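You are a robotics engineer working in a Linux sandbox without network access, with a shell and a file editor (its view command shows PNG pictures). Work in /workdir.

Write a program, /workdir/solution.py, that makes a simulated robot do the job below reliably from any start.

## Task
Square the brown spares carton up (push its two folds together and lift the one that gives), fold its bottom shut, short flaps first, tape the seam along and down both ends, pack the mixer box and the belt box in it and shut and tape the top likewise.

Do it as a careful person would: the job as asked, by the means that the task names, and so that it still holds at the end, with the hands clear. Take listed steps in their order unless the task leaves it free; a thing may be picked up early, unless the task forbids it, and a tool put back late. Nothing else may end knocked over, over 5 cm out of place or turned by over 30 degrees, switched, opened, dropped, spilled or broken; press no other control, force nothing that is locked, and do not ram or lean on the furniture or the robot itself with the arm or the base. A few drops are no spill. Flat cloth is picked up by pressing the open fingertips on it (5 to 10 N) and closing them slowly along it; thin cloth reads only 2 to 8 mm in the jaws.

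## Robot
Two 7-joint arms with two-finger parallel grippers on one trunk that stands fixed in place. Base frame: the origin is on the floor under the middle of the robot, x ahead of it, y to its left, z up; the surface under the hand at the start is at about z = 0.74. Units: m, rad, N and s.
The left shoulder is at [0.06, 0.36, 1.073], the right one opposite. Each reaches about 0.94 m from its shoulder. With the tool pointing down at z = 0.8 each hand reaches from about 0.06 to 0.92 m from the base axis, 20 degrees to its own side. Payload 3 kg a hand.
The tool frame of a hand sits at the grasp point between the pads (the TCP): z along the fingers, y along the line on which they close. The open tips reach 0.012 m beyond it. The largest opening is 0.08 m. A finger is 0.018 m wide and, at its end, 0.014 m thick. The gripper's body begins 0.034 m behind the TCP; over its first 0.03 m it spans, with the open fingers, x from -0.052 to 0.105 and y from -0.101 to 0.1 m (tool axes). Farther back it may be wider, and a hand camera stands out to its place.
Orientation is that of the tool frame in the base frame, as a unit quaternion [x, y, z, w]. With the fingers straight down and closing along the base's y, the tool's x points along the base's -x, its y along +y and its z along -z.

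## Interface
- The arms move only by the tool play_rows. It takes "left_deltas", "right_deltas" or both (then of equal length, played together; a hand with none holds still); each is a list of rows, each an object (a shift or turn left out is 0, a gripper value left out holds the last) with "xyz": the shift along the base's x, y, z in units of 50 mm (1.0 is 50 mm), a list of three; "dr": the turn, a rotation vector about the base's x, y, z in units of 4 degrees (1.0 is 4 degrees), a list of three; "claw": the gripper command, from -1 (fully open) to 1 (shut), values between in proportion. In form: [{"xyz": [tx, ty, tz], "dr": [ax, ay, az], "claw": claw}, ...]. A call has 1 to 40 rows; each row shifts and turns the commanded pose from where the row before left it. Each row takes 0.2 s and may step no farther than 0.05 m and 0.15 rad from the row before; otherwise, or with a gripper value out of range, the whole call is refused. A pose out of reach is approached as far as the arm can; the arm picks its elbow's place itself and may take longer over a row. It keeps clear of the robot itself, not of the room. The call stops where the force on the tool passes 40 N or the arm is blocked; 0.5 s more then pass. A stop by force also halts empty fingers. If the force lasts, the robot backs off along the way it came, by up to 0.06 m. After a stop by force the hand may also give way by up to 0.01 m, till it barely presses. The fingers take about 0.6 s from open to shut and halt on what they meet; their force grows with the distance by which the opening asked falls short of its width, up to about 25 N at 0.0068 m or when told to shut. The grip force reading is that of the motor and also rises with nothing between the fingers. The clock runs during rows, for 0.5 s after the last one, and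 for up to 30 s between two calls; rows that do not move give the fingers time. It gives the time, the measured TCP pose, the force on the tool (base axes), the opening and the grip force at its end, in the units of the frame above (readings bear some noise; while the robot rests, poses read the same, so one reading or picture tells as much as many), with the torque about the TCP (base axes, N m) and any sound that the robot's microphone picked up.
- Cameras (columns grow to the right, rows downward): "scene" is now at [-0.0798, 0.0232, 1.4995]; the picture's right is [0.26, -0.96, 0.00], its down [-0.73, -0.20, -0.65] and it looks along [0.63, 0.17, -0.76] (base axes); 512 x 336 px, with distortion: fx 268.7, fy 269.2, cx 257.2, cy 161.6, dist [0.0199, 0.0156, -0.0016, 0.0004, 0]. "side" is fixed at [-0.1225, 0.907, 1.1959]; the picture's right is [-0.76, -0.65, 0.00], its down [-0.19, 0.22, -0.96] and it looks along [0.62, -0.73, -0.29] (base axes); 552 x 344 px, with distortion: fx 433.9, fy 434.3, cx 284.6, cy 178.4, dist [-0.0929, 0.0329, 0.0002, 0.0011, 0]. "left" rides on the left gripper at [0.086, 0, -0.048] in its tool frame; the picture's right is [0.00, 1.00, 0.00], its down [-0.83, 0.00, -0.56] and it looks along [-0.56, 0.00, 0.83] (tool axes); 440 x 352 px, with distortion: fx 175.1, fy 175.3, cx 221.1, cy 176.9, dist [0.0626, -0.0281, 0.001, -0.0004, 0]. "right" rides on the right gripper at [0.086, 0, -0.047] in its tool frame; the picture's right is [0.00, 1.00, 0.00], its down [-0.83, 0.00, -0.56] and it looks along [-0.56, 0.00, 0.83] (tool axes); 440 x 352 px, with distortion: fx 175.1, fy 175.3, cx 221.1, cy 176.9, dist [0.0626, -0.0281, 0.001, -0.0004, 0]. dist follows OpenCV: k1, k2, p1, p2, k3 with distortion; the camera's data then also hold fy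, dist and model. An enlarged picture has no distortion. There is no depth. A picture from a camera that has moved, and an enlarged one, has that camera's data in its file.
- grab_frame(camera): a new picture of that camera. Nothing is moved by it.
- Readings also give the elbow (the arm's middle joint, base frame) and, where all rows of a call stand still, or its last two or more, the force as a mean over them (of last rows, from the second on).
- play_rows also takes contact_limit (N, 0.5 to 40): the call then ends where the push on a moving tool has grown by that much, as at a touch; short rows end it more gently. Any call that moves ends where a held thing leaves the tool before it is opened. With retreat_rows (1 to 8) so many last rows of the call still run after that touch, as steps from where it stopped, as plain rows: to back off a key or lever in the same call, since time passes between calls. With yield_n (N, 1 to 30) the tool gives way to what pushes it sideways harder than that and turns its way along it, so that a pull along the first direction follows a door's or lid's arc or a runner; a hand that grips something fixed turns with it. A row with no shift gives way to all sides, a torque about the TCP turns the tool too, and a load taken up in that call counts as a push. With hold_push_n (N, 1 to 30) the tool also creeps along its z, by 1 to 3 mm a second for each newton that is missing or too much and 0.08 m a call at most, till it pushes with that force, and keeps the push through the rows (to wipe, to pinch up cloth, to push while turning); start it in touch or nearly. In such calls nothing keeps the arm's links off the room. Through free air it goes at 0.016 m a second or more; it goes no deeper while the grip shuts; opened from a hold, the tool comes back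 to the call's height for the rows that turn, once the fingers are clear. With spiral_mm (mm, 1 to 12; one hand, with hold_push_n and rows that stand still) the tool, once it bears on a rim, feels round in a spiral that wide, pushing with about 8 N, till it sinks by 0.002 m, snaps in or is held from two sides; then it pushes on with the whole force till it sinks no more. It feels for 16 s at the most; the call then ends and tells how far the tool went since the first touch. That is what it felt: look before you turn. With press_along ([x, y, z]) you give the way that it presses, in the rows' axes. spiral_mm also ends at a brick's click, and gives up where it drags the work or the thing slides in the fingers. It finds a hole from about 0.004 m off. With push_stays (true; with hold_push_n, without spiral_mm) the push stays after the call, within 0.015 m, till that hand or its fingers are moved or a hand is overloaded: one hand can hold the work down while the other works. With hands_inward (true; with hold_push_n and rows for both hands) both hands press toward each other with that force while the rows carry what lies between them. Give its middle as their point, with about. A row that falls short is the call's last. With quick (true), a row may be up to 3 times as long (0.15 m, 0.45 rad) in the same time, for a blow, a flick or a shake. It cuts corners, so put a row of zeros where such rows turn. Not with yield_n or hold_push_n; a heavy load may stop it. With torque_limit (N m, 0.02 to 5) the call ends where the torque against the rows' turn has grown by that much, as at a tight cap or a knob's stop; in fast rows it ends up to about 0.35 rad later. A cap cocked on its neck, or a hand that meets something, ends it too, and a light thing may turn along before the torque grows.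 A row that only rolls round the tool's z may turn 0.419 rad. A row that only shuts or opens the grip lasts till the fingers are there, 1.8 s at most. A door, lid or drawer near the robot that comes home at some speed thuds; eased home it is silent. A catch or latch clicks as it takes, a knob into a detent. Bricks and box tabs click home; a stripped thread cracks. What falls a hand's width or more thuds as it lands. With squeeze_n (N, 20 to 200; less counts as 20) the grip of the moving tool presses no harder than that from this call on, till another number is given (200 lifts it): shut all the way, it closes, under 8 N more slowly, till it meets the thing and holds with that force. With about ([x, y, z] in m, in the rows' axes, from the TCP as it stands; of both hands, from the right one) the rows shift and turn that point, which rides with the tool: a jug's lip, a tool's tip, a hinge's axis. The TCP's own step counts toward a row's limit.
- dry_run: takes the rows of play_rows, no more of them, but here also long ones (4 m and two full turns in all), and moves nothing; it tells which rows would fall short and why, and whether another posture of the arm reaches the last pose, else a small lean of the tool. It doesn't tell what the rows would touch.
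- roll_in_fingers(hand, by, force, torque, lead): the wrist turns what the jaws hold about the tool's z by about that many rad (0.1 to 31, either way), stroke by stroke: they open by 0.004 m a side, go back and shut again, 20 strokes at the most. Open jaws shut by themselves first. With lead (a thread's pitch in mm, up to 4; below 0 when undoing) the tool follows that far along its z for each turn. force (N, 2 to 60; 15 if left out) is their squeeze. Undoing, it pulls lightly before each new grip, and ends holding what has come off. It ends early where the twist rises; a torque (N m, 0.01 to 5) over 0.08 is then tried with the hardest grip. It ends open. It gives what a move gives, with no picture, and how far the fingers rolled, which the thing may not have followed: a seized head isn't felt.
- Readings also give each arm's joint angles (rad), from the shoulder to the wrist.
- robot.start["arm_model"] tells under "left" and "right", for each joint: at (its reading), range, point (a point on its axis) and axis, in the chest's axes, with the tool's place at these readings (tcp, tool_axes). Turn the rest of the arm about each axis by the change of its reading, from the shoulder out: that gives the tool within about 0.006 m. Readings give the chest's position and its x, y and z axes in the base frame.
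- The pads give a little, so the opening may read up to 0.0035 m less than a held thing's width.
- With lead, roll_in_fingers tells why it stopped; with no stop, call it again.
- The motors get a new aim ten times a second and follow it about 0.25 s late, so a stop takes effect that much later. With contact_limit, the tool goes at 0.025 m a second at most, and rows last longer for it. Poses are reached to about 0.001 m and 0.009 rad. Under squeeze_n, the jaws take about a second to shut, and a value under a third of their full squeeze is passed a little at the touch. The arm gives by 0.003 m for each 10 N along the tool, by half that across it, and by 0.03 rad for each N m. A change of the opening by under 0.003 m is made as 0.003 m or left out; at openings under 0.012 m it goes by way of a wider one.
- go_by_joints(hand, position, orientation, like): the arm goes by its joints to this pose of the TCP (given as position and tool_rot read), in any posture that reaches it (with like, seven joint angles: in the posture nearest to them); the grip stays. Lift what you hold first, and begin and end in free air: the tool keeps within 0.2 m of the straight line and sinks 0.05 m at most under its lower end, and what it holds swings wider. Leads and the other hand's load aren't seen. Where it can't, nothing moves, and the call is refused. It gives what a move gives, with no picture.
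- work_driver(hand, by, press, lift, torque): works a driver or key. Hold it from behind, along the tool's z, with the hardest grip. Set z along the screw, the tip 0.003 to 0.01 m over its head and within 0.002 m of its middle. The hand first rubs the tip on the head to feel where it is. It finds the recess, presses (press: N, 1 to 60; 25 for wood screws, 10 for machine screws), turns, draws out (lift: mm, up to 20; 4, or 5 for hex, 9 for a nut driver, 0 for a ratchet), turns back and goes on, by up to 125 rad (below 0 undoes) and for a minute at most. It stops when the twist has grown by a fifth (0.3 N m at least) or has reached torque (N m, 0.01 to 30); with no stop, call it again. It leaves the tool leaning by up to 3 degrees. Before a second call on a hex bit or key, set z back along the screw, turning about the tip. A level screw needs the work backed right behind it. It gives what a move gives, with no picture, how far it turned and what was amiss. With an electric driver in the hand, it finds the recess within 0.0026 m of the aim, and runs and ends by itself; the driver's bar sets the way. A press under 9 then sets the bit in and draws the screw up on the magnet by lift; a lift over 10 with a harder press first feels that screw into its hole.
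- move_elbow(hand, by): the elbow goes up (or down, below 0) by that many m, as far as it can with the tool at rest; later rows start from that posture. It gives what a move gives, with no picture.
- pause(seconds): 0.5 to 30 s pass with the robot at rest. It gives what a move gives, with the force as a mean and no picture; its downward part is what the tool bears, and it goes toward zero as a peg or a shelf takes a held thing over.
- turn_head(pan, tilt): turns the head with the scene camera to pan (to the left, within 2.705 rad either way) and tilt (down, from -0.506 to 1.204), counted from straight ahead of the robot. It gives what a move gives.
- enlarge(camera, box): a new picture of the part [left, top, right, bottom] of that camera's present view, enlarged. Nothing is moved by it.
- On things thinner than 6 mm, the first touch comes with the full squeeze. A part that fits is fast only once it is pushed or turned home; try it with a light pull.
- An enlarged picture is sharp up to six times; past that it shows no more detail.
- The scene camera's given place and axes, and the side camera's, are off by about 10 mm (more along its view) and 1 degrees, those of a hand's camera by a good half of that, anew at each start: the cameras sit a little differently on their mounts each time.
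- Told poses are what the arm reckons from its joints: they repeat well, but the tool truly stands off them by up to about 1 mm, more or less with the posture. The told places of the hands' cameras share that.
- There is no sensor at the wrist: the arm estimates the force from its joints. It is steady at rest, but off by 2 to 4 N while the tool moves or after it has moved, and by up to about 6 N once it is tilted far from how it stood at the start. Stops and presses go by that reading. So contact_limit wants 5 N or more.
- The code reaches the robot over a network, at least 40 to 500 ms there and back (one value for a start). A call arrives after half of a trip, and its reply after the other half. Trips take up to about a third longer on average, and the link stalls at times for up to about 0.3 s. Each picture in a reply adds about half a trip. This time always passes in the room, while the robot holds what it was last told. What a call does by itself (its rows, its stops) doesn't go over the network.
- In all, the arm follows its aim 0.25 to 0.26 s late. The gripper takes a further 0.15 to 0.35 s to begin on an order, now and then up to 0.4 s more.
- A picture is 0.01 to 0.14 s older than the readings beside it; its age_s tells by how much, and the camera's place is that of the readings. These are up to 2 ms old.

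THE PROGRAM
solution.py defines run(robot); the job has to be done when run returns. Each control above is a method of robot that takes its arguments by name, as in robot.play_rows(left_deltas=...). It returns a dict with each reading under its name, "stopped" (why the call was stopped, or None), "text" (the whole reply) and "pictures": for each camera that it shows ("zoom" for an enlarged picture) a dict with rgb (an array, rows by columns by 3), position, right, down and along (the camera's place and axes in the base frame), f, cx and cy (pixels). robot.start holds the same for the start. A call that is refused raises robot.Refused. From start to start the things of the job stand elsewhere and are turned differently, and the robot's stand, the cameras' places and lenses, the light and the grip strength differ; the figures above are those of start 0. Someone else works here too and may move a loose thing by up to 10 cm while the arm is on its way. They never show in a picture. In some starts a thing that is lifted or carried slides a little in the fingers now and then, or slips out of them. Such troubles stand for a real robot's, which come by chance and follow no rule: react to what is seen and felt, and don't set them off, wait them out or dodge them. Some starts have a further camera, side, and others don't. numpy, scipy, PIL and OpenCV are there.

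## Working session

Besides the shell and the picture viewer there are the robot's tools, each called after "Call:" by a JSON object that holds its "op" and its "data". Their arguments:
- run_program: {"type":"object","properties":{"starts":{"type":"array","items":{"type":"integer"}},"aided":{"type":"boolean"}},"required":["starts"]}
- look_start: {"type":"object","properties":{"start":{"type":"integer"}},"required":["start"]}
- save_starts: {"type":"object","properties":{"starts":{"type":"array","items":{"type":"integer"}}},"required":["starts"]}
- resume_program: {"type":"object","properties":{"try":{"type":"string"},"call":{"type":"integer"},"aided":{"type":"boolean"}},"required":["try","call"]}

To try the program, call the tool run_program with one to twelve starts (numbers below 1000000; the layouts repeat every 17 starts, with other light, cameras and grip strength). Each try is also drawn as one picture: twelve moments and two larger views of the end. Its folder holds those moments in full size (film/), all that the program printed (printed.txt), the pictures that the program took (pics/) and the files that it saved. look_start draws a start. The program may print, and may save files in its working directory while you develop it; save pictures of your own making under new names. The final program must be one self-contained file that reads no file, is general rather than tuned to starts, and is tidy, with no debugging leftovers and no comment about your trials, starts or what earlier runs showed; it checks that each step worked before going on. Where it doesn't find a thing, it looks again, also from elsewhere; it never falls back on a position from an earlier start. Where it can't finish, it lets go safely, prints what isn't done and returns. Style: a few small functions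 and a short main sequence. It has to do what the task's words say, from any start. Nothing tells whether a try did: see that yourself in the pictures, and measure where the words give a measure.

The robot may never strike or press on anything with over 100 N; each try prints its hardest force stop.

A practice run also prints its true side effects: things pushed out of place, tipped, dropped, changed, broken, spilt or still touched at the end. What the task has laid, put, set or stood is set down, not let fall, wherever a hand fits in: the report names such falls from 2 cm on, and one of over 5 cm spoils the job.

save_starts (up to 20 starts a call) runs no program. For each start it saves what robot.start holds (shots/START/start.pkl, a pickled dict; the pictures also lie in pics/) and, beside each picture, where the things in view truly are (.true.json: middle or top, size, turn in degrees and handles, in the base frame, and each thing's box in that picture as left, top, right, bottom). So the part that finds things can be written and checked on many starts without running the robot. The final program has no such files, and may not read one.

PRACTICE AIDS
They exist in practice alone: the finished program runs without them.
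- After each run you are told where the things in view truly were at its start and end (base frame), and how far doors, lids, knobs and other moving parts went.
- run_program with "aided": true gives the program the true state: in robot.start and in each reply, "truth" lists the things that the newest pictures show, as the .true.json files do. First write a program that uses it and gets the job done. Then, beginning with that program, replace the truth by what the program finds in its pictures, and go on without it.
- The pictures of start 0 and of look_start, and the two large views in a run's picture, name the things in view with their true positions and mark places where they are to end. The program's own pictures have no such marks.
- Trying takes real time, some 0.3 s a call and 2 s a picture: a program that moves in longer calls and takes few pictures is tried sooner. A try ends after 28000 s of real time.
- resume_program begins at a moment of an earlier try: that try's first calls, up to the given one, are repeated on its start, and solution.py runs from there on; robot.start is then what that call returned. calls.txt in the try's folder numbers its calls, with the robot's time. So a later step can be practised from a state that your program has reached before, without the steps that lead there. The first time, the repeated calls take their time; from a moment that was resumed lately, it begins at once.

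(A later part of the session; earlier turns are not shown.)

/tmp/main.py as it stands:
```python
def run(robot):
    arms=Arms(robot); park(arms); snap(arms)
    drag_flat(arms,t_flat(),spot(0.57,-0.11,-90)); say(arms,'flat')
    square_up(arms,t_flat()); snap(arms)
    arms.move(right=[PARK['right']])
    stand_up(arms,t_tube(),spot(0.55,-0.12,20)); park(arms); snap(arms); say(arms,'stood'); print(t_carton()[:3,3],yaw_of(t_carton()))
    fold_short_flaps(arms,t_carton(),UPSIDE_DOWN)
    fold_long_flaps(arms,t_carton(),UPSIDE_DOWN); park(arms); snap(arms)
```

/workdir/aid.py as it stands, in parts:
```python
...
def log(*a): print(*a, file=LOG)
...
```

```bash
cd /workdir; cat skills.py
```

```text
# Making room

def reach(hand, pose):
    return np.hypot(pose[0, 3] - 0.06, pose[1, 3] - (0.36 if hand == "left" else -0.36))


def free_table(worker, *movable):
    """A test of whether a patch of the table is bare, but for these things."""
    view = worker.look("scene")
    free = view.mask("table")
    for seen in movable:
        free |= cv2.dilate(view.silhouette(seen.thing.parts, seen.pose), np.ones((7, 7)))
    return lambda pose, xs, ys: view.mean(free, [block(xs, ys, [0])], pose) > 0.995


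def pick(worker, hand, thing, pose, hold, width):
    """Grips a loose thing, `hold` being the tool's pose in its frame. Returns where the thing was."""
    worker.move(gap=0.08, settle=1, **{hand: [raised(pose @ hold, 0.2), raised(pose @ hold, 0.1)]})
    pose = worker.confirm(thing, pose, hand)
    worker.move(touch=8, settle=1, **{hand: [raised(pose @ hold, 0.08), pose @ hold]})
    if distance(worker.pose(hand), pose @ hold) > 0.005:
        raise Trouble("the fingers met the " + thing.name)
    worker.grip(hand, width)
    return pose


def set_aside(worker, thing, line):
    """Carries a box to the left of the line, low over the table."""
    pose = worker.find(thing)
    if pose[1, 3] > line:
        return
    free = free_table(worker, Seen(thing, pose))
    hand, bearing, yaw, lean = ("left", 110, 90, 0) if reach("left", pose) < 0.77 else ("right", 200, 270, 15)
    goals = [spot(x, line + y, yaw) for x in np.arange(0.34, 0.73, 0.02) for y in (0.06, 0.04, 0.02, 0.1, 0.14)]
    goals = [goal for goal in goals if reach(hand, goal) < 0.75 and free(goal, both_ways(thing.size[0] / 2 + 0.01), both_ways(0.07))]
    if not goals:
        raise Trouble("there is no room for the " + thing.name)
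    goal = min(goals, key=lambda T: abs(T[0, 3] - pose[0, 3]) + 2 * abs(T[1, 3] - line - 0.06))
    if hand == "right":
        worker.move(left=[shift(-0.05, 0.38) @ PARK["left"]])
    hold = tips(0, 0, thing.size[2] - 0.02, 0, lean)
    pose = pick(worker, hand, thing, facing(pose, bearing), hold, thing.size[1])
    worker.move(step=0.02, **{hand: [shift(z=0.047) @ T @ hold for T in [pose] + way_between(pose, goal)]})
    worker.set_down(hand, goal @ hold, 0.08)
    worker.park()


def drag_flat(worker, flat, goal):
    """Slides the flat carton toward the goal under the fingertips of both hands."""
    start = facing(flat, -60)
    change = np.clip(wrap(yaw_of(goal) - yaw_of(flat)), -135 - yaw_of(start), 15 - yaw_of(start))
    way, press = way_between(start, spot(*goal[:2, 3], yaw_of(start) + change)), lambda z: tips(-0.12, 0, z, 180)
    worker.both(start, [press(0.12), press(0.06)], gap=0.06)
    worker.confirm(FLAT, flat)
    worker.both(start, [press(0.018)], step=0.02)
    worker.both(start, [press(0.0045)], step=0.004, settle=2)
    worker.both(way, [press(0.0045)], step=0.015, swing=0.06, settle=2)
    worker.both(way[-1], [press(0.1)])
    worker.park()


def make_room(worker):
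    """Chooses where to work, clear of the gun and of what stands behind, and takes the flat carton there."""
    worker.park()
    flat = worker.find_flat()
    gun_side = (GUN.corners @ worker.find(GUN).T)[:, 1].max()
    boxes = sorted((Seen(thing, worker.find(thing)) for thing in (MIXER, BELT)), key=lambda seen: -seen.pose[1, 3])
    free, y = free_table(worker, flat, *boxes), max(-0.11, gun_side + 0.15)
    x = next((x for x in np.arange(0.555, 0.46, -0.005) if free(spot(x, y, 0), (0, 0.245), both_ways(0.12))), 0.46)
    worker.places["carton"] = spot(x, y, -10)
    goal = spot(min(0.55, x + 0.065), max(-0.13, gun_side + 0.235), -90)
    for seen in boxes:
        persist(worker, set_aside, seen.thing, goal[1, 3] + 0.31)
    for _ in range(5):
        if distance(flat.pose, goal) < 0.02 and abs(wrap(yaw_of(flat.pose) + 90)) < 5:
            return flat
        drag_flat(worker, flat.pose, goal)
        flat = worker.find_flat()
    raise Trouble("the flat carton does not slide")


# Squaring up and turning the carton

def square_up(worker, flat):
    """Pushes the two folds together, lifts the one that gives, and bends the carton past square so that it rests square."""
    base = flat.pose @ shift(-(LENGTH + WIDTH) / 2)

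    def stop(inward, z=0.0015):
        return base @ tips(inward - 0.009, 0, z, 180)

    def behind(angle):
        return stop(0.002 - max(0, 0.043 - 0.059 / np.tan(np.radians(angle))))

    def lifter(angle, inward=0.0, lean=0.0, press=0.0):
        c, s = cs(angle)
        fold = shift(LENGTH + (WIDTH - press) * c - inward, 0, CARD + (WIDTH - press) * s)
        return base @ fold @ tips(0, 0, 0, 0, -lean) @ shift(0.009 + 0.003 * min(1, angle / 60), 0, 0.007 if angle else 0.0015)

    beside = lifter(0, -0.012)
    worker.move(left=[stop(-0.012, 0.12), stop(-0.012, 0.05)], right=[raised(beside, 0.13), raised(beside, 0.06)], gap=0.06)
    worker.confirm(FLAT, flat.pose)
    worker.move(left=[stop(-0.012, 0.018)], right=[shift(z=0.017) @ beside], step=0.02)
    worker.move(left=[stop(-0.012), stop(0.012)], right=[beside, lifter(0, 0.012)], step=0.004, settle=2)
    stages = [(7, 0.012, 0), (12, 0.008, 0), (20, 0.005, 0), (28, 0.003, 5), (36, 0.002, 10), (45, 0.002, 15)]
    worker.move(left=[stop(inward) for _, inward, _ in stages], right=[lifter(*stage) for stage in stages], step=0.005)
    stages = [(52, 20, 0), (60, 25, 0), (70, 32, 0), (80, 40, 0.001), (85, 45, 0.002), (90, 45, 0.004)]
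    worker.move(left=[behind(angle) for angle, _, _ in stages],
                right=[lifter(angle, 0.002, lean, press) for angle, lean, press in stages], step=0.006, settle=2)
    worker.move(left=[stop(-0.05, 0.008), stop(-0.06, 0.05), stop(-0.19, 0.15)])
    worker.move(right=[lifter(angle, 0, 45, 0.005) for angle in (95, 102, 110, 118, 125, 130, 135)], step=0.008)
    worker.call("pause", seconds=15)
    back = [(130, 0.005), (125, 0.005), (118, 0.004), (110, 0.003), (102, 0.002), (95, 0), (90, -0.004), (88, -0.02), (88, -0.08)]
    worker.move(right=[lifter(angle, min(0, press / 2), 45, press) for angle, press in back], step=0.01)


def swing_up(worker, carton, yaw, lean):
    """Stands the lying carton on its far end, at the work place, by its upper near flap."""
    lying, (_, long, high) = carton.pose, carton.thing.size
    hold = shift(0, 0.016 - long / 2, (high - CARD) / 2) @ turn(X, -90) @ turn(Z, 180) @ turn(Y, -lean)
    grasp = lying @ shift(z=high / 2) @ hold
    worker.move(left=[shift(z=0.08) @ grasp @ shift(z=-0.06), grasp @ shift(z=-0.045)], gap=0.05)
    worker.confirm(carton.thing, lying)
    worker.move(left=[grasp], step=0.02)
    worker.grip("left", CARD)
    across, way = step_between(lying, worker.places["carton"])[0], []
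    for k in np.linspace(0, 1, 10):
        c, s = cs(90 * k)
        middle = shift(*(k * across)) @ lying @ shift(z=0.015 + (long * s + high * c) / 2)
        way.append(middle @ turn(Z, k * (yaw - yaw_of(lying))) @ turn(X, -90 * k) @ hold)
    worker.move(left=way, step=0.025, swing=0.1, settle=2)
    worker.set_down("left", shift(z=-0.015) @ way[-1], 0.05)
    worker.move(left=[shift(z=0.08) @ way[-1]])


def lay_on_end(worker, carton):
    """Gives the carton a quarter turn between the two hands, its taped bottom going to the far side."""
    long, high = LENGTH + 2 * CARD, UPSIDE_DOWN + CARD

    def hand(side, angle, out, up=0.0):
        c, s = cs(angle)
        middle = carton.pose @ shift(z=up + (high * c + long * s) / 2) @ turn(Y, angle)
        return middle @ shift(-0.05, 0, 0.055) @ turn(Y, -40) @ tips(0, side * (WIDTH / 2 + CARD + out), 0, -side * 90, -87)

    def play(way, **options):
        worker.move(left=[hand(1, *q) for q in way], right=[hand(-1, *q) for q in way], **options)

    play([(0, 0.06, 0.12), (0, 0.04)], gap=0.04)
    worker.confirm(carton.thing, carton.pose)
    play([(0, 0.018)])
    play([(0, -0.003)], step=0.004, settle=2)
    play([(angle, -0.003, 0.01) for angle in range(0, 91, 10)], step=0.015, swing=0.08, settle=2)
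    play([(90, -0.003)], step=0.004)
    play([(90, 0.02)], step=0.008)
    play([(90, 0.05, 0.03), (90, 0.06, 0.12)])


def shunt(worker, carton, rim):
    """Turns the carton between the fingers of both hands, so that the right arm can follow its seam."""
    def side(out, up=0.0):
        return tips(0, WIDTH / 2 + CARD + 0.008 + out, rim - 0.025 + up, 90, 25)

    x, y = worker.places["carton"][:2, 3]
    way = way_between(carton.pose, spot(carton.pose[0, 3], y, np.interp(x, [0.49, 0.55], [25, 20])))
    worker.both(carton.pose, [side(0.025, 0.14)], gap=0.08)
    worker.confirm(carton.thing, carton.pose)
    worker.both(carton.pose, [side(0.025)])
    worker.both(carton.pose, [side(-0.002)], step=0.004, settle=2)
    worker.both(way, [side(-0.002)], step=0.01, swing=0.05, settle=2)
    worker.both(way[-1], [side(0.02)], step=0.008)
    worker.both(way[-1], [side(0.025, 0.12)])


# Flaps

def on_flap(crease, angle, along, lean, pad, face=1):
    """Where the fingertips' middle is, (outward, up), when they touch a flap `along` from its crease."""
    c, s = cs(angle)
    off = face * (pad * abs(cs(angle + lean)[0]) + (CARD if face > 0 else 0))
    return crease[0] - along * s + off * c, crease[1] + along * c + off * s


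def on_long_flap(rim, angle, lean, face, off=0.0, up=0.0):
    y, z = on_flap((WIDTH / 2, rim), angle, 0.053, lean, 0.009, face)
    return tips(0, y + off, z + up, 90, lean)


def fold_short_flaps(worker, carton, rim):
    """Bends both far into the carton, so that they spring back to level."""
    lean, frame = 12, carton.pose @ turn(Z, 180)

    def push(angle, out=0.0, up=0.0):
        x, z = on_flap((LENGTH / 2, rim - 0.004), angle, np.interp(angle, [10, 75], [0.064, 0.042]), lean, 0.007)
        return shift(x + out, 0, z + up) @ turn(Y, lean) @ shift(0.047) @ tips(0, 0, 0, 270)

    worker.both(frame, [push(0, 0.015, 0.05)], gap=0.08)
    worker.confirm(carton.thing, carton.pose)
    worker.both(frame, [push(0, 0.015)] + [push(angle) for angle in range(0, 91, 10)], step=0.01)
    worker.both(frame, [push(angle) for angle in (105, 120, 135, 148, 158)], step=0.008)
    worker.call("pause", seconds=5)
    worker.both(frame, [push(angle) for angle in (135, 110, 90)] + [push(80, 0.005, 0.01), push(80, 0.02, 0.11)], step=0.015)


def fold_long_flaps(worker, carton, rim):
    def push(angle, off=0.0, up=0.0):
        return on_long_flap(rim, angle, np.interp(angle, [-50, 0], [50, 32]), 1, off, up)

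    start = carton.thing.usual[-1]
    worker.both(carton.pose, [push(start, 0.04, 0.09)], gap=0.06)
    worker.confirm(carton.thing, carton.pose)
    worker.both(carton.pose, [push(start, 0.04)])
    worker.both(carton.pose, [push(angle) for angle in np.arange(start, 91, 15)] + [push(95)], step=0.01, swing=0.08)
    worker.call("pause", seconds=20)
    worker.both(carton.pose, [push(angle) for angle in (75, 60, 45)] + [push(30, 0.01), push(30, 0.02, 0.1)], step=0.015)


def spread_long_flaps(worker, carton):
    def push(angle, off=0.0, up=0.0):
        return on_long_flap(UPRIGHT, -angle, 22, -1, off, up)

    worker.both(carton.pose, [push(0, -0.018, 0.09)], gap=0.06)
    worker.confirm(carton.thing, carton.pose)
    worker.both(carton.pose, [push(0, -0.018)] + [push(angle) for angle in range(0, 106, 15)], step=0.01)
    worker.call("pause", seconds=3)
    worker.both(carton.pose, [push(angle) for angle in (80, 55, 35)] + [push(25, 0, 0.1)], step=0.015)


# Packing

def pack(worker, carton, thing, floor):
    """Sets a box across the middle of the carton, `floor` over the table."""
    hold = tips(0, 0, thing.size[2] - 0.014, 0, -12)
    pose = pick(worker, "left", thing, facing(worker.find(thing), 110), hold, thing.size[1])
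    goal = carton.pose @ shift(z=floor) @ turn(Z, 90) @ hold
    over = shift(z=0.205 - floor) @ goal
    worker.move(left=[shift(z=0.205) @ pose @ hold, over], settle=2)
    worker.confirm(carton.thing, carton.pose)
    worker.set_down("left", goal, 0.075)
    worker.move(left=[over], step=0.02)


# Taping

GRIP_AT = 0.045                     # along the gun's handle
ROLLER = (0.235 - GRIP_AT, -0.0345)
END, TAIL = LENGTH / 2 + CARD, 0.046


class Roller:
    """Moves the gun by the place of its roller, x along and z over the seam. The handle leans in the way of travel."""
    RADIUS = 0.0105

    def __init__(self, worker, lid):
        self.worker, self.lid, self.lever = worker, lid, np.array(ROLLER)

    def at(self, x, z, lean):
        return self.lid @ shift(x, 0, z) @ turn(Y, -lean) @ turn(X, -90) @ turn(Z, -90) @ shift(self.lever[0], -self.lever[1])

    def go(self, *places, **options):
        self.worker.move(right=[self.at(*place) for place in places], settle=2, **options)

    def press(self, x, z, lean, normal, **options):
        """Goes to the point x, z of the card and presses on it, against the give of the arm."""
        n, arm = np.array(cs(normal)), self.lever @ [cs(lean), cs(lean + 90)]
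        force = 9.0 if normal == 90 else 6.5
        self.go((*([x, z] + self.RADIUS * n - force * (0.0005 * n + 0.02 * arm * (arm @ n))), lean), **options)

    def bear(self, x, z, lean, normal):
        """Presses on the card and learns from it: a wall's place, or the gun's length."""
        n = np.array([cs(normal)[0], 0, cs(normal)[1]])
        for _ in range(5):
            self.press(x, z, lean, normal, step=0.003)
            felt = np.linalg.solve(self.lid, self.worker.pose("right") @ [-self.lever[0], self.lever[1], 0, 1])[:3]
            off = (felt - [x, 0, z]) @ n - self.RADIUS
            self.lid = self.lid @ shift(off * n[0])
            self.lever[0] += off * n[2]
            if abs(off) < 0.0012:
                return
        raise Trouble("the roller does not meet the carton")

    def cut(self):
        """Tips the gun till its blade parts the tape."""
        self.worker.sounds = ""
        for lean in range(46, 30, -3):
            c, s = cs(90 - lean)
            self.press(-END - max(0, 0.0255 * s - 0.013 * c - 0.012), -TAIL, lean, 180, swing=0.03)
            if "snap" in self.worker.sounds:
                break
        self.go((-END - 0.04, -TAIL, lean), step=0.005)


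def tape_seam(worker, carton, rim):
    """The left hand holds the long flaps down while the gun runs up the far end, along the seam and down the near end."""
    hold = tips(GRIP_AT, 0, 0.015, 180)
    home = worker.places.setdefault("gun", pick(worker, "right", GUN, worker.find(GUN), hold, 0.022))
    worker.move(right=[shift(z=0.03) @ worker.aim["right"]], step=0.01)
    worker.move(right=[raised(worker.aim["right"], rim + 0.19)])
    lid = carton.pose @ shift(z=rim + CARD)
    roller, clamp, steady = Roller(worker, lid), lid @ tips(-0.06, 0, 0, 180, 12), lid @ tips(0.02, 0.06, 0, 90, 35)
    roller.go((0, 0.1, 0), (END + 0.027, 0.1, 0))
    worker.confirm(carton.thing, carton.pose)
    roller.go((END + 0.027, 0.02, 0))
    worker.move(left=[shift(z=0.06) @ PARK["left"], shift(z=0.122) @ clamp, shift(z=0.057) @ clamp], gap=0.065)
    worker.move(left=[shift(z=-0.005) @ clamp], step=0.008, settle=2)
    roller.go((END + 0.024, -TAIL, -5), step=0.02)
    roller.bear(END, -TAIL, -5, 0)
    roller.press(END, 0, -5, 0, step=0.004)
    roller.go((END - 0.001, 0.006, -5), (END - 0.005, 0.01, -5), (END - 0.013, 0.0095, -5), (END - 0.02, 0.007, -5), step=0.003)
    roller.bear(END - 0.023, 0, -5, 90)
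    roller.press(0.07, 0, -5, 90, step=0.005)
    worker.move(left=[shift(z=0.062) @ clamp, shift(z=0.065) @ steady, shift(z=0.015) @ steady], step=0.03)
    worker.move(left=[shift(z=-0.002) @ steady], step=0.004, settle=2)
    roller.press(0.006 - END, 0, 0, 90, step=0.006)
    roller.go((-END - 0.004, 0.006, 15), (-END - 0.011, 0.001, 30), (-END - 0.0115, -0.006, 52), step=0.003, swing=0.04)
    roller.bear(-END, -0.012, 52, 180)
    roller.press(-END, -TAIL, 52, 180, step=0.004)
    roller.cut()
    roller.go((-END - 0.04, 0.08, 5), (-0.05, 0.1, 0))
    worker.move(left=[shift(z=0.085) @ steady, PARK["left"]])
    worker.put_back("right", home @ hold)


# The job

def persist(worker, action, *arguments):
    for tries_left in (2, 1, 0):
        try:
            return action(worker, *arguments)
        except Trouble as trouble:
            print("Trouble:", trouble)
            worker.let_go()
            if not tries_left:
                raise


def achieve(worker, carton, action, result):
    """Acts on the carton till it is seen to be as `result`."""
    for _ in range(4):
        either = result, carton.thing
        try:
            action(worker, carton)
            worker.park()
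        except Trouble as trouble:
            print("Trouble:", trouble)
            worker.let_go()
            either = either if result.marks else either[::-1]
        carton = persist(worker, Worker.find_carton, *either)
        if carton.thing is result:
            return carton
    raise Trouble("it keeps failing")


def shutting(end, rim, long):
    """The steps that shut one end, its long flaps standing at the angle `long`."""
    strip, top = both_ways(0.01), rim + CARD
    tape = [("scene", block(both_ways(END - 0.01), strip, [top]), "tape", 0.9),
            ("scene", block([-END], strip, [top - 0.03, top - 0.01]), "tape", 0.7),
            ("left", block([END], strip, [top - 0.03, top - 0.01]), "tape", 0.5)]
    return [("fold the %s's short flaps" % end, partial(fold_short_flaps, rim=rim), standing(rim, 88, long)),
            ("fold the %s's long flaps" % end, partial(fold_long_flaps, rim=rim), standing(rim, 88, 50)),
            ("turn the carton for taping", partial(shunt, rim=rim), standing(rim, 88, 60, play=40)),
            ("tape the " + end, partial(tape_seam, rim=rim), standing(rim, 90, 90, tape))]


def packing(thing, floor):
    inside = thing.corners @ (shift(z=floor) @ turn(Z, 90)).T
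    result = standing(UPRIGHT, 0, -58, [("right", inside, thing.paints[0], 0.05)])
    return "pack the " + thing.name, partial(pack, thing=thing, floor=floor), result


def steps():
    """Each step with its name, its action and how the carton looks after it."""
    return [("square the carton up", square_up, TUBE),
            ("stand it bottom up", partial(swing_up, yaw=-10, lean=0), standing(UPSIDE_DOWN, 0, 0)),
            *shutting("bottom", UPSIDE_DOWN, 0),
            ("lay it on its end", lay_on_end, ON_END),
            ("stand it upright", partial(swing_up, yaw=-100, lean=20), standing(UPRIGHT, 0, 0)),
            ("spread the long flaps", spread_long_flaps, standing(UPRIGHT, 0, -58)),
            packing(MIXER, 2 * CARD),
            packing(BELT, 2 * CARD + MIXER.size[2]),
            *shutting("top", UPRIGHT, -58)]
```

```bash
cd /workdir; cat main.py aid.py mk.sh lg.sh off.py
```

```text
def run(robot):
    worker, left = Worker(robot), steps()
    try:
        carton = persist(worker, make_room)
        while left:
            carton = achieve(worker, carton, *left[0][1:])
            left.pop(0)
        print("The carton is packed, shut and taped.")
    except Trouble as trouble:
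        worker.let_go()
        print("Not done (%s): %s." % (trouble, "; ".join(name for name, _, _ in left)))


# ---- development logging ----
import sys, time
np.set_printoptions(precision=3, suppress=True, linewidth=200)
TRUTH, LOG, COUNT = {}, open('log.txt', 'w', buffering=1), {'calls': 0, 'pic': 0}
def log(*a): print(*a, file=LOG)
_print = print
def print(*a, **k):
    _print(*a, **k)
    if not k: _print('#', COUNT['calls'], *a, file=LOG)
short_name = lambda t: t['name'].replace('brown spares carton', '').strip() or 'carton'
def state(now):
    T = {short_name(t): t for t in now.get('truth') or []}
    ab = lambda n: ''.join(w[0] for w in n.split()).replace('bbf', 'Bb').replace('btf', 'Bt')
    a = ' '.join('%s=%d' % (ab(n), t['now']) for n, t in sorted(T.items()) if 'now' in t and abs(t['now']) >= 1.5 and n not in ('back wall', 'right wall'))
    c = T.get('carton'); return a + ('' if c is None else ' %s y%d t%d' % (c['centre'], c['yaw'], c['tilt']))
_call = Arms.call
def _call2(self, control, **k):
    COUNT['calls'] += 1
    reply = _call(self, control, **k)
    for t in reply.get('truth') or []: TRUTH[short_name(t)] = t
    if control in ('enlarge', 'grab_frame'): log(COUNT['calls'], '   pic', k.get('camera')); return reply
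    f = sys._getframe(1)
    while f.f_code.co_name in ('move', 'both', 'go', 'play', 'press', 'jaws') and f.f_back: f = f.f_back
    n = self.now
    log(COUNT['calls'], '%s:%d' % (f.f_code.co_name, f.f_lineno), control if control != 'play_rows' else '', 't%.0f' % n['time_s'],
        *['%s%s F%s g%.1f' % (h[0].upper(), np.array(n[h + '_position']), np.array(n[h + '_force']).round().astype(int), n[h + '_finger_gap'] * 1e3) for h in HANDS if h + '_deltas' in k],
        reply.get('heard') or '', '|', state(n), ('STOP ' + reply['stopped'][8:100]) if reply.get('stopped') else '', reply['text'][-600:].replace('\n', ' ') if 'short' in reply['text'] else '')
    return reply
Arms.call = _call2
def true_pose(thing):
    if thing is GUN: g = TRUTH['red tape gun']; return spot(*g['handles'][0][:2], g['yaw'])
    if thing in (MIXER, BELT): g = TRUTH[thing.name]; return spot(*g['centre'][:2], g['yaw'])
    c = TRUTH['carton']
    if thing is FLAT: return spot(*c['centre'][:2], c['yaw']) @ shift(0.075)
    if thing is TUBE: return spot(*c['centre'][:2], c['yaw'])
    if thing is ON_END: raise KeyError
    return spot(*(np.array(c['centre'][:2]) + TRUTH['back wall']['centre'][:2]) / 2, wrap(c['yaw'], 180))
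_fit = fit
def fit(thing, views, guess, fixes=None):
    seen = _fit(thing, views, guess, fixes); s = Seen(thing, fit.last[0])
    try: D = np.linalg.inv(true_pose(thing)) @ s.pose; e = 'err(%.1f %.1f %.1f)' % (D[0, 3] * 1e3, D[1, 3] * 1e3, wrap(yaw_of(D), 180))
    except KeyError: e = ''
    marks = [round(v.mean(v.mask(paint), [part], s.pose), 2) for c, part, paint, _ in thing.marks for v in views if v.camera == c]
    log('      fit', thing.name, ''.join(v.camera[0] for v in views), 'OK' if seen else 'NO', s.pose[:2, 3], '%.1f' % yaw_of(s.pose), fit.last[1].round().astype(int), fit.note, e, marks or '')
    if fixes: log('      FIXES', {c: [round(float(x), 5) for x in v] for c, v in fixes.items()})
    return seen
_achieve = achieve
def achieve(worker, carton, action, result):
    log('=====', getattr(action, 'func', action).__name__, 'after call', COUNT['calls'], 'PLACES', {k: [round(float(x), 4) for x in (*T[:2, 3], yaw_of(T))] for k, T in worker.places.items()})
    return _achieve(worker, carton, action, result)
def resume(robot, fixes, places, first, last=99):
    worker, left = Worker(robot), steps()
    worker.fixes.update({c: np.array(v) for c, v in fixes.items()}); worker.places.update({k: spot(*v) for k, v in places.items()})
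    worker.park()
    carton = worker.find_carton(left[first - 1][2] if first else FLAT)
    for name, action, result in left[first:last + 1]:
        carton = achieve(worker, carton, action, result)
    return worker, carton
#!/bin/bash
# ./mk.sh : logging build ; ./mk.sh - <<E ... : logging build with own run ; ./mk.sh final
cd /workdir
if [ "$1" = final ]; then cat core.py eyes.py skills.py main.py | grep -v "fit.note" > solution.py
elif [ "$1" = - ]; then cat core.py eyes.py skills.py aid.py - > solution.py
else cat core.py eyes.py skills.py main.py aid.py > solution.py; fi
python3 -m py_compile solution.py && python3 -m pyflakes solution.py 2>/dev/null
#!/bin/bash
# ./lg.sh RUNDIR FROM TO : compact log between calls
awk -v a=$2 -v b=$3 '{ if ($1 ~ /^[0-9]+$/) c=$1; if (c>=a && c<=b) print }' runs/$1/log.txt | grep -vE "   pic|park:|look_round|FIXES|draw_back" | sed -E 's/ +/ /g; s/\[ /[/g; s/0\.([0-9])/.\1/g' | cut -c1-${4:-200}
"""offline helpers: views of a run by call number"""
import json,re,glob,sys,ast
exec(open('core.py').read()+open('eyes.py').read()+open('skills.py').read())
from vis import load
from mont import mont
np.set_printoptions(precision=3,suppress=True,linewidth=200)
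class Run:
    def __init__(s,d,fixes=None):
        s.d=glob.glob('runs/%s*'%d)[0]; s.log=open(s.d+'/log.txt').read()
        f=re.findall(r'FIXES (\{.*\})',s.log); s.fixes={k:np.array(v) for k,v in (fixes or ast.literal_eval(f[-1])).items()}
        calls=[(int(a),b) for a,b in re.findall(r'^(\d+) +pic (\w+)',s.log,re.M)][1:]
        s.pics=dict(zip([c for c,_ in calls],zip([b for _,b in calls],sorted(glob.glob(s.d+'/pics/*_zoom.png')))))
    def view(s,call):
        c,f=s.pics[call]; p=load(f); v=View(c,p,s.fixes); v.rgb=p['rgb']; return v
def show(th,V,g):
    r=fit(th,V,g); P,a=fit.last; print(th.name,th.usual,'OK' if r else 'NO',P[:2,3],round(yaw_of(P),1),a.round(),fit.note); return r
def draw(v,parts=None,P=None,paints=('card','tape'),k=1.5):
    im=cv2.resize(v.rgb[...,::-1],None,fx=k,fy=k).copy()
    if parts is not None:
        for h in v.hulls(parts,P): cv2.polylines(im,[np.int32((h*k+(k-1)/2)*16)],True,(0,255,0),1,cv2.LINE_AA,4)
    e=v.edges(paints); e=e[0] if isinstance(e,tuple) else e
    for q in e: cv2.circle(im,(int(q[0]*k+k/2),int(q[1]*k+k/2)),0,(0,0,255),-1)
    return im
def pad(ims,w=660,h=530):
    out=[]
    for im in ims:
        s=min(w/im.shape[1],h/im.shape[0]); im=cv2.resize(im,None,fx=s,fy=s,interpolation=cv2.INTER_AREA); o=np.zeros((h,w,3),np.uint8); o[:im.shape[0],:im.shape[1]]=im[:h,:w]; out.append(o)
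    return out
```

```bash
cd /workdir; cat > lg.sh <<'E'
#!/bin/bash
# ./lg.sh RUNDIR FROM TO : compact log between calls
awk -v a=$2 -v b=$3 '{ if ($1 ~ /^[0-9]+$/) c=$1; if (c>=a && c<=b) print }' runs/$1*/log.txt | grep -vE "   pic|park:|look_round|FIXES|draw_back" | sed -E 's/ +/ /g; s/\[ /[/g; s/([^0-9])0\.([0-9])/\1.\2/g' | cut -c1-${4:-200}
E
grep -n "=====" runs/050_start17/log.txt | cut -c1-120; ./lg.sh 050_start17 140 230
```

```text
85:===== square_up after call 66 PLACES {'carton': [0.555, -0.0589, -10.0]}
109:===== swing_up after call 86 PLACES {'carton': [0.555, -0.0589, -10.0]}
130:===== fold_short_flaps after call 103 PLACES {'carton': [0.555, -0.0589, -10.0]}
149:===== fold_long_flaps after call 118 PLACES {'carton': [0.555, -0.0589, -10.0]}
168:===== shunt after call 133 PLACES {'carton': [0.555, -0.0589, -10.0]}
188:===== tape_seam after call 149 PLACES {'carton': [0.555, -0.0589, -10.0]}
140 shunt:652 t327 L[.501 .051 1.021] F[0 3 2] g79.9 R[.581 -.169 1.023] F[1 0 0] g79.9 | Bb=53 fbf=53 lbf=90 lw=87 rbf=89 [.572, -.129, .866] y20 t90 
 fit carton slr OK [.548 -.056] 19.7 [3 88 88 56 52] (490, .86, .008, 48865) err(-.7 -.2 -.3) 
 fit carton slr OK [.548 -.057] 19.4 [3 88 88 53 47] (442, .84, .012, 48218) err(-.7 -.3 -.6) 
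===== tape_seam after call 149 PLACES {'carton': [.555, -.0589, -10.0]}
 fit tape gun s OK [.442 -.318] 10.6 [] (250, .95, .0, 14263) err(-1.7 .6 .6) 
152 pick:500 t348 R[.486 -.309 .841] F[1 0 1] g79.9 | Bb=53 fbf=53 lbf=90 lw=87 [.572, -.129, .866] y20 t90 
 fit tape gun r OK [.443 -.319] 10.9 [] (234, .89, .011, 10126) err(-.7 -.4 .9) 
154 pick:502 t353 R[.488 -.31 .768] F[0 0 0] g79.9 | Bb=53 fbf=53 lbf=90 lw=87 [.572, -.129, .866] y20 t90 
155 grip:154 t354 R[.488 -.31 .768] F[1 0 1] g21.8 | Bb=53 fbf=53 lbf=90 lw=87 [.572, -.129, .866] y20 t90 
156 tape_seam:777 t356 R[.487 -.31 .799] F[0 2 -4] g21.8 | Bb=53 fbf=53 lbf=90 lw=87 [.572, -.129, .866] y20 t90 
157 tape_seam:778 t358 R[.488 -.31 1.106] F[0 0 -5] g21.8 | Bb=53 fbf=53 lbf=90 lw=87 [.572, -.129, .866] y20 t90 
158 tape_seam:781 t363 R[.713 .003 1.21 ] F[0 0 -4] g21.8 | Bb=53 fbf=53 lbf=90 lw=87 [.572, -.129, .866] y20 t90 
 fit carton s OK [.548 -.057] 19.4 [2 88 88 53 53] (292, .94, .006, 32317) err(-.6 -.8 -.6) 
160 tape_seam:783 t365 R[.713 .003 1.129] F[-1 0 -4] g21.8 | Bb=53 fbf=53 lbf=90 lw=87 rbf=89 [.572, -.129, .866] y20 t90 
161 tape_seam:784 t369 L[.489 -.079 .988] F[2 2 0] g64.9 | Bb=53 fbf=53 lbf=90 lw=87 rbf=89 [.572, -.129, .866] y20 t90 
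162 tape_seam:785 t371 L[.489 -.079 .932] F[2 2 15] g63.9 | Bb=90 fbf=90 lbf=90 lw=87 rbf=90 [.572, -.129, .866] y20 t90 
163 tape_seam:786 t373 R[.725 .007 1.06 ] F[0 0 -4] g21.8 | Bb=90 fbf=90 lbf=90 lw=87 rbf=90 [.572, -.129, .866] y20 t90 
164 bear:753 t376 R[.707 0. 1.063] F[5 2 -3] g22.1 | Bb=90 fbf=90 lbf=90 lw=87 rbf=90 [.571, -.129, .867] y20 t90 
165 tape_seam:788 t380 R[.706 0. 1.108] F[2 0 -1] g22.1 | Bb=90 fbf=90 lbf=90 lw=87 rbf=90 [.572, -.129, .866] y20 t90 
166 tape_seam:789 t383 R[.684 -.007 1.116] F[2 1 6] g21.8 | Bb=90 fbf=90 lbf=90 lw=87 rbf=90 [.572, -.129, .866] y20 t90 
167 bear:753 t384 R[.683 -.008 1.117] F[1 1 9] g21.8 | Bb=90 fbf=90 lbf=90 lw=87 rbf=90 [.572, -.129, .866] y20 t90 
168 tape_seam:791 t386 R[.664 -.015 1.116] F[1 0 7] g21.8 | Bb=90 fbf=90 lbf=90 lw=87 rbf=90 [.572, -.129, .866] y20 t90 
169 tape_seam:792 t390 L[.544 .013 .944] F[0 0 0] g64.9 | Bb=90 fbf=90 lbf=90 lw=87 rbf=90 [.572, -.129, .866] y20 t90 
170 tape_seam:793 t392 L[.544 .013 .933] F[-2 2 17] g64.9 | Bb=90 fbf=90 lbf=90 lw=87 rbf=90 [.572, -.13, .866] y20 t90 
171 tape_seam:794 t400 R[.48 -.081 1.115] F[-4 0 -1] g22.1 | Bb=90 fbf=53 ftf=1 lbf=90 lw=87 rbf=90 [.572, -.13, .866] y20 t90 
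172 tape_seam:795 t409 R[.372 -.121 1.103] F[0 0 -4] g22.1 | Bb=89 fbf=53 ftf=1 lbf=90 lw=87 rbf=90 [.572, -.13, .866] y20 t90 
173 tape_seam:795 t416 R[.309 -.144 1.056] F[-1 0 -3] g22.1 | Bb=89 fbf=53 ftf=1 lbf=90 lw=87 rbf=90 [.572, -.13, .866] y20 t90 
174 bear:753 t417 R[.316 -.141 1.053] F[-3 0 -5] g22.1 | Bb=89 fbf=53 lbf=90 lw=91 rbf=90 [.583, -.126, .866] y20 t90 
175 bear:753 t419 R[.32 -.139 1.052] F[-4 -1 -4] g22.4 | Bb=89 fbf=53 lbf=90 lw=92 rbf=90 [.584, -.126, .866] y20 t90 
176 bear:753 t420 R[.324 -.138 1.052] F[-6 -1 -5] g22.8 | Bb=89 fbf=53 lbf=90 lw=92 rbf=90 [.584, -.126, .866] y20 t90 
177 bear:753 t422 R[.327 -.137 1.052] F[-5 -2 -4] g23.1 | Bb=89 fbf=53 lbf=90 lw=92 rbf=90 [.584, -.126, .866] y20 t90 
178 bear:753 t424 R[.331 -.136 1.052] F[-4 0 -4] g23.5 | Bb=89 fbf=53 lbf=90 lw=92 rbf=90 [.584, -.126, .866] y20 t90 
# 178 Trouble: the roller does not meet the carton
181 put_back:169 t433 R[.488 -.31 .797] F[2 1 -1] g22.1 | Bb=53 fbf=53 lbf=90 lw=91 rbf=89 [.643, -.119, .866] y32 t90 
182 set_down:161 t435 R[.488 -.31 .769] F[1 0 -1] g21.8 | Bb=53 fbf=53 lbf=90 lw=91 rbf=89 [.643, -.119, .866] y32 t90 STOP in row 1 (right hand): the force on the tool changed by as much as was asked
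183 set_down:164 t437 R[.487 -.31 .769] F[2 0 0] g74.8 | Bb=53 fbf=53 lbf=90 lw=91 rbf=89 [.643, -.119, .866] y32 t90 
 fit carton slr OK [.599 -.055] 32.7 [0 90 90 93 90] (451, .81, .005, 50858) err(-1.2 1.1 .7) [.0, .0, .0]
 fit carton slr OK [.599 -.055] 32.5 [0 88 88 59 52] (507, .9, .006, 52417) err(-1.1 .8 .5) 
 fit tape gun s OK [.443 -.318] 11.1 [] (256, .96, .001, 14356) err(-2.0 .4 .1) 
197 pick:500 t465 R[.486 -.308 .84 ] F[0 0 1] g79.9 | Bb=53 fbf=53 lbf=90 lw=91 [.643, -.119, .866] y32 t90 
 fit tape gun r OK [.444 -.319] 11.3 [] (233, .89, .014, 9960) err(-.9 -.5 .3) 
199 pick:502 t469 R[.488 -.31 .767] F[0 0 0] g79.9 | Bb=53 fbf=53 lbf=90 lw=91 [.643, -.119, .866] y32 t90 
200 grip:154 t471 R[.488 -.31 .767] F[1 0 0] g22.1 | Bb=53 fbf=53 lbf=90 lw=91 [.643, -.119, .866] y32 t90 
201 tape_seam:777 t473 R[.487 -.309 .798] F[2 0 -5] g21.8 | Bb=53 fbf=53 lbf=90 lw=91 [.643, -.119, .866] y32 t90 
202 tape_seam:778 t475 R[.487 -.309 1.106] F[-1 0 -3] g21.8 | Bb=53 fbf=53 lbf=90 lw=91 [.643, -.119, .866] y32 t90 
203 tape_seam:781 t480 R[.712 .016 1.211] F[-1 -1 -4] g21.8 | Bb=53 fbf=53 lbf=90 lw=91 [.643, -.119, .866] y32 t90 9, .624, .342, -.616] right_force: [-1.1, -.8, -3.6] right_wrist_torque: [-.16, -.16
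# 203 Trouble: a pose was out of reach
206 put_back:169 t488 R[.488 -.31 .798] F[0 1 0] g22.1 | Bb=53 fbf=53 lbf=90 lw=91 [.643, -.119, .866] y32 t90 
207 set_down:161 t490 R[.488 -.309 .768] F[0 2 -1] g21.8 | Bb=53 fbf=53 lbf=90 lw=91 [.643, -.119, .866] y32 t90 STOP in row 1 (right hand): the force on the tool changed by as much as was asked; the 
208 set_down:164 t492 R[.488 -.309 .768] F[1 1 0] g74.8 | Bb=53 fbf=53 lbf=90 lw=91 [.643, -.119, .866] y32 t90 
 fit carton slr OK [.599 -.054] 32.7 [0 90 90 93 90] (435, .8, .005, 50776) err(-1.1 1.4 .7) [.0, .0, .0]
 fit carton slr OK [.599 -.055] 32.5 [0 88 88 59 52] (478, .85, .006, 52306) err(-1.1 1.0 .5) 
 fit tape gun s OK [.443 -.317] 11.5 [] (255, .95, .0, 14470) err(-1.4 .8 .5) 
222 pick:500 t516 R[.486 -.309 .84 ] F[1 0 0] g79.9 | Bb=53 fbf=53 lbf=90 lw=91 [.643, -.119, .866] y32 t90 
 fit tape gun r OK [.444 -.319] 11.8 [] (231, .9, .014, 10009) err(-.7 -.4 .8) 
224 pick:502 t520 R[.488 -.309 .767] F[1 0 0] g79.9 | Bb=53 fbf=53 lbf=90 lw=91 [.643, -.119, .866] y32 t90 
225 grip:154 t522 R[.488 -.31 .767] F[1 0 0] g21.8 | Bb=53 fbf=53 lbf=90 lw=91 [.643, -.119, .866] y32 t90 
226 tape_seam:777 t523 R[.487 -.309 .797] F[1 1 -4] g21.8 | Bb=53 fbf=53 lbf=90 lw=91 [.643, -.119, .866] y32 t90 
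227 tape_seam:778 t526 R[.487 -.31 1.106] F[0 1 -4] g21.8 | Bb=53 fbf=53 lbf=90 lw=91 [.643, -.119, .866] y32 t90 
228 tape_seam:781 t530 R[.713 .018 1.21 ] F[-2 2 -4] g21.8 | Bb=53 fbf=53 lbf=90 lw=91 [.643, -.119, .866] y32 t90 [.338, .62, .344, -.619] right_force: [-1.5, 1.6, -4.1] right_wrist_torque: [-.05, -.
# 228 Trouble: a pose was out of reach
```

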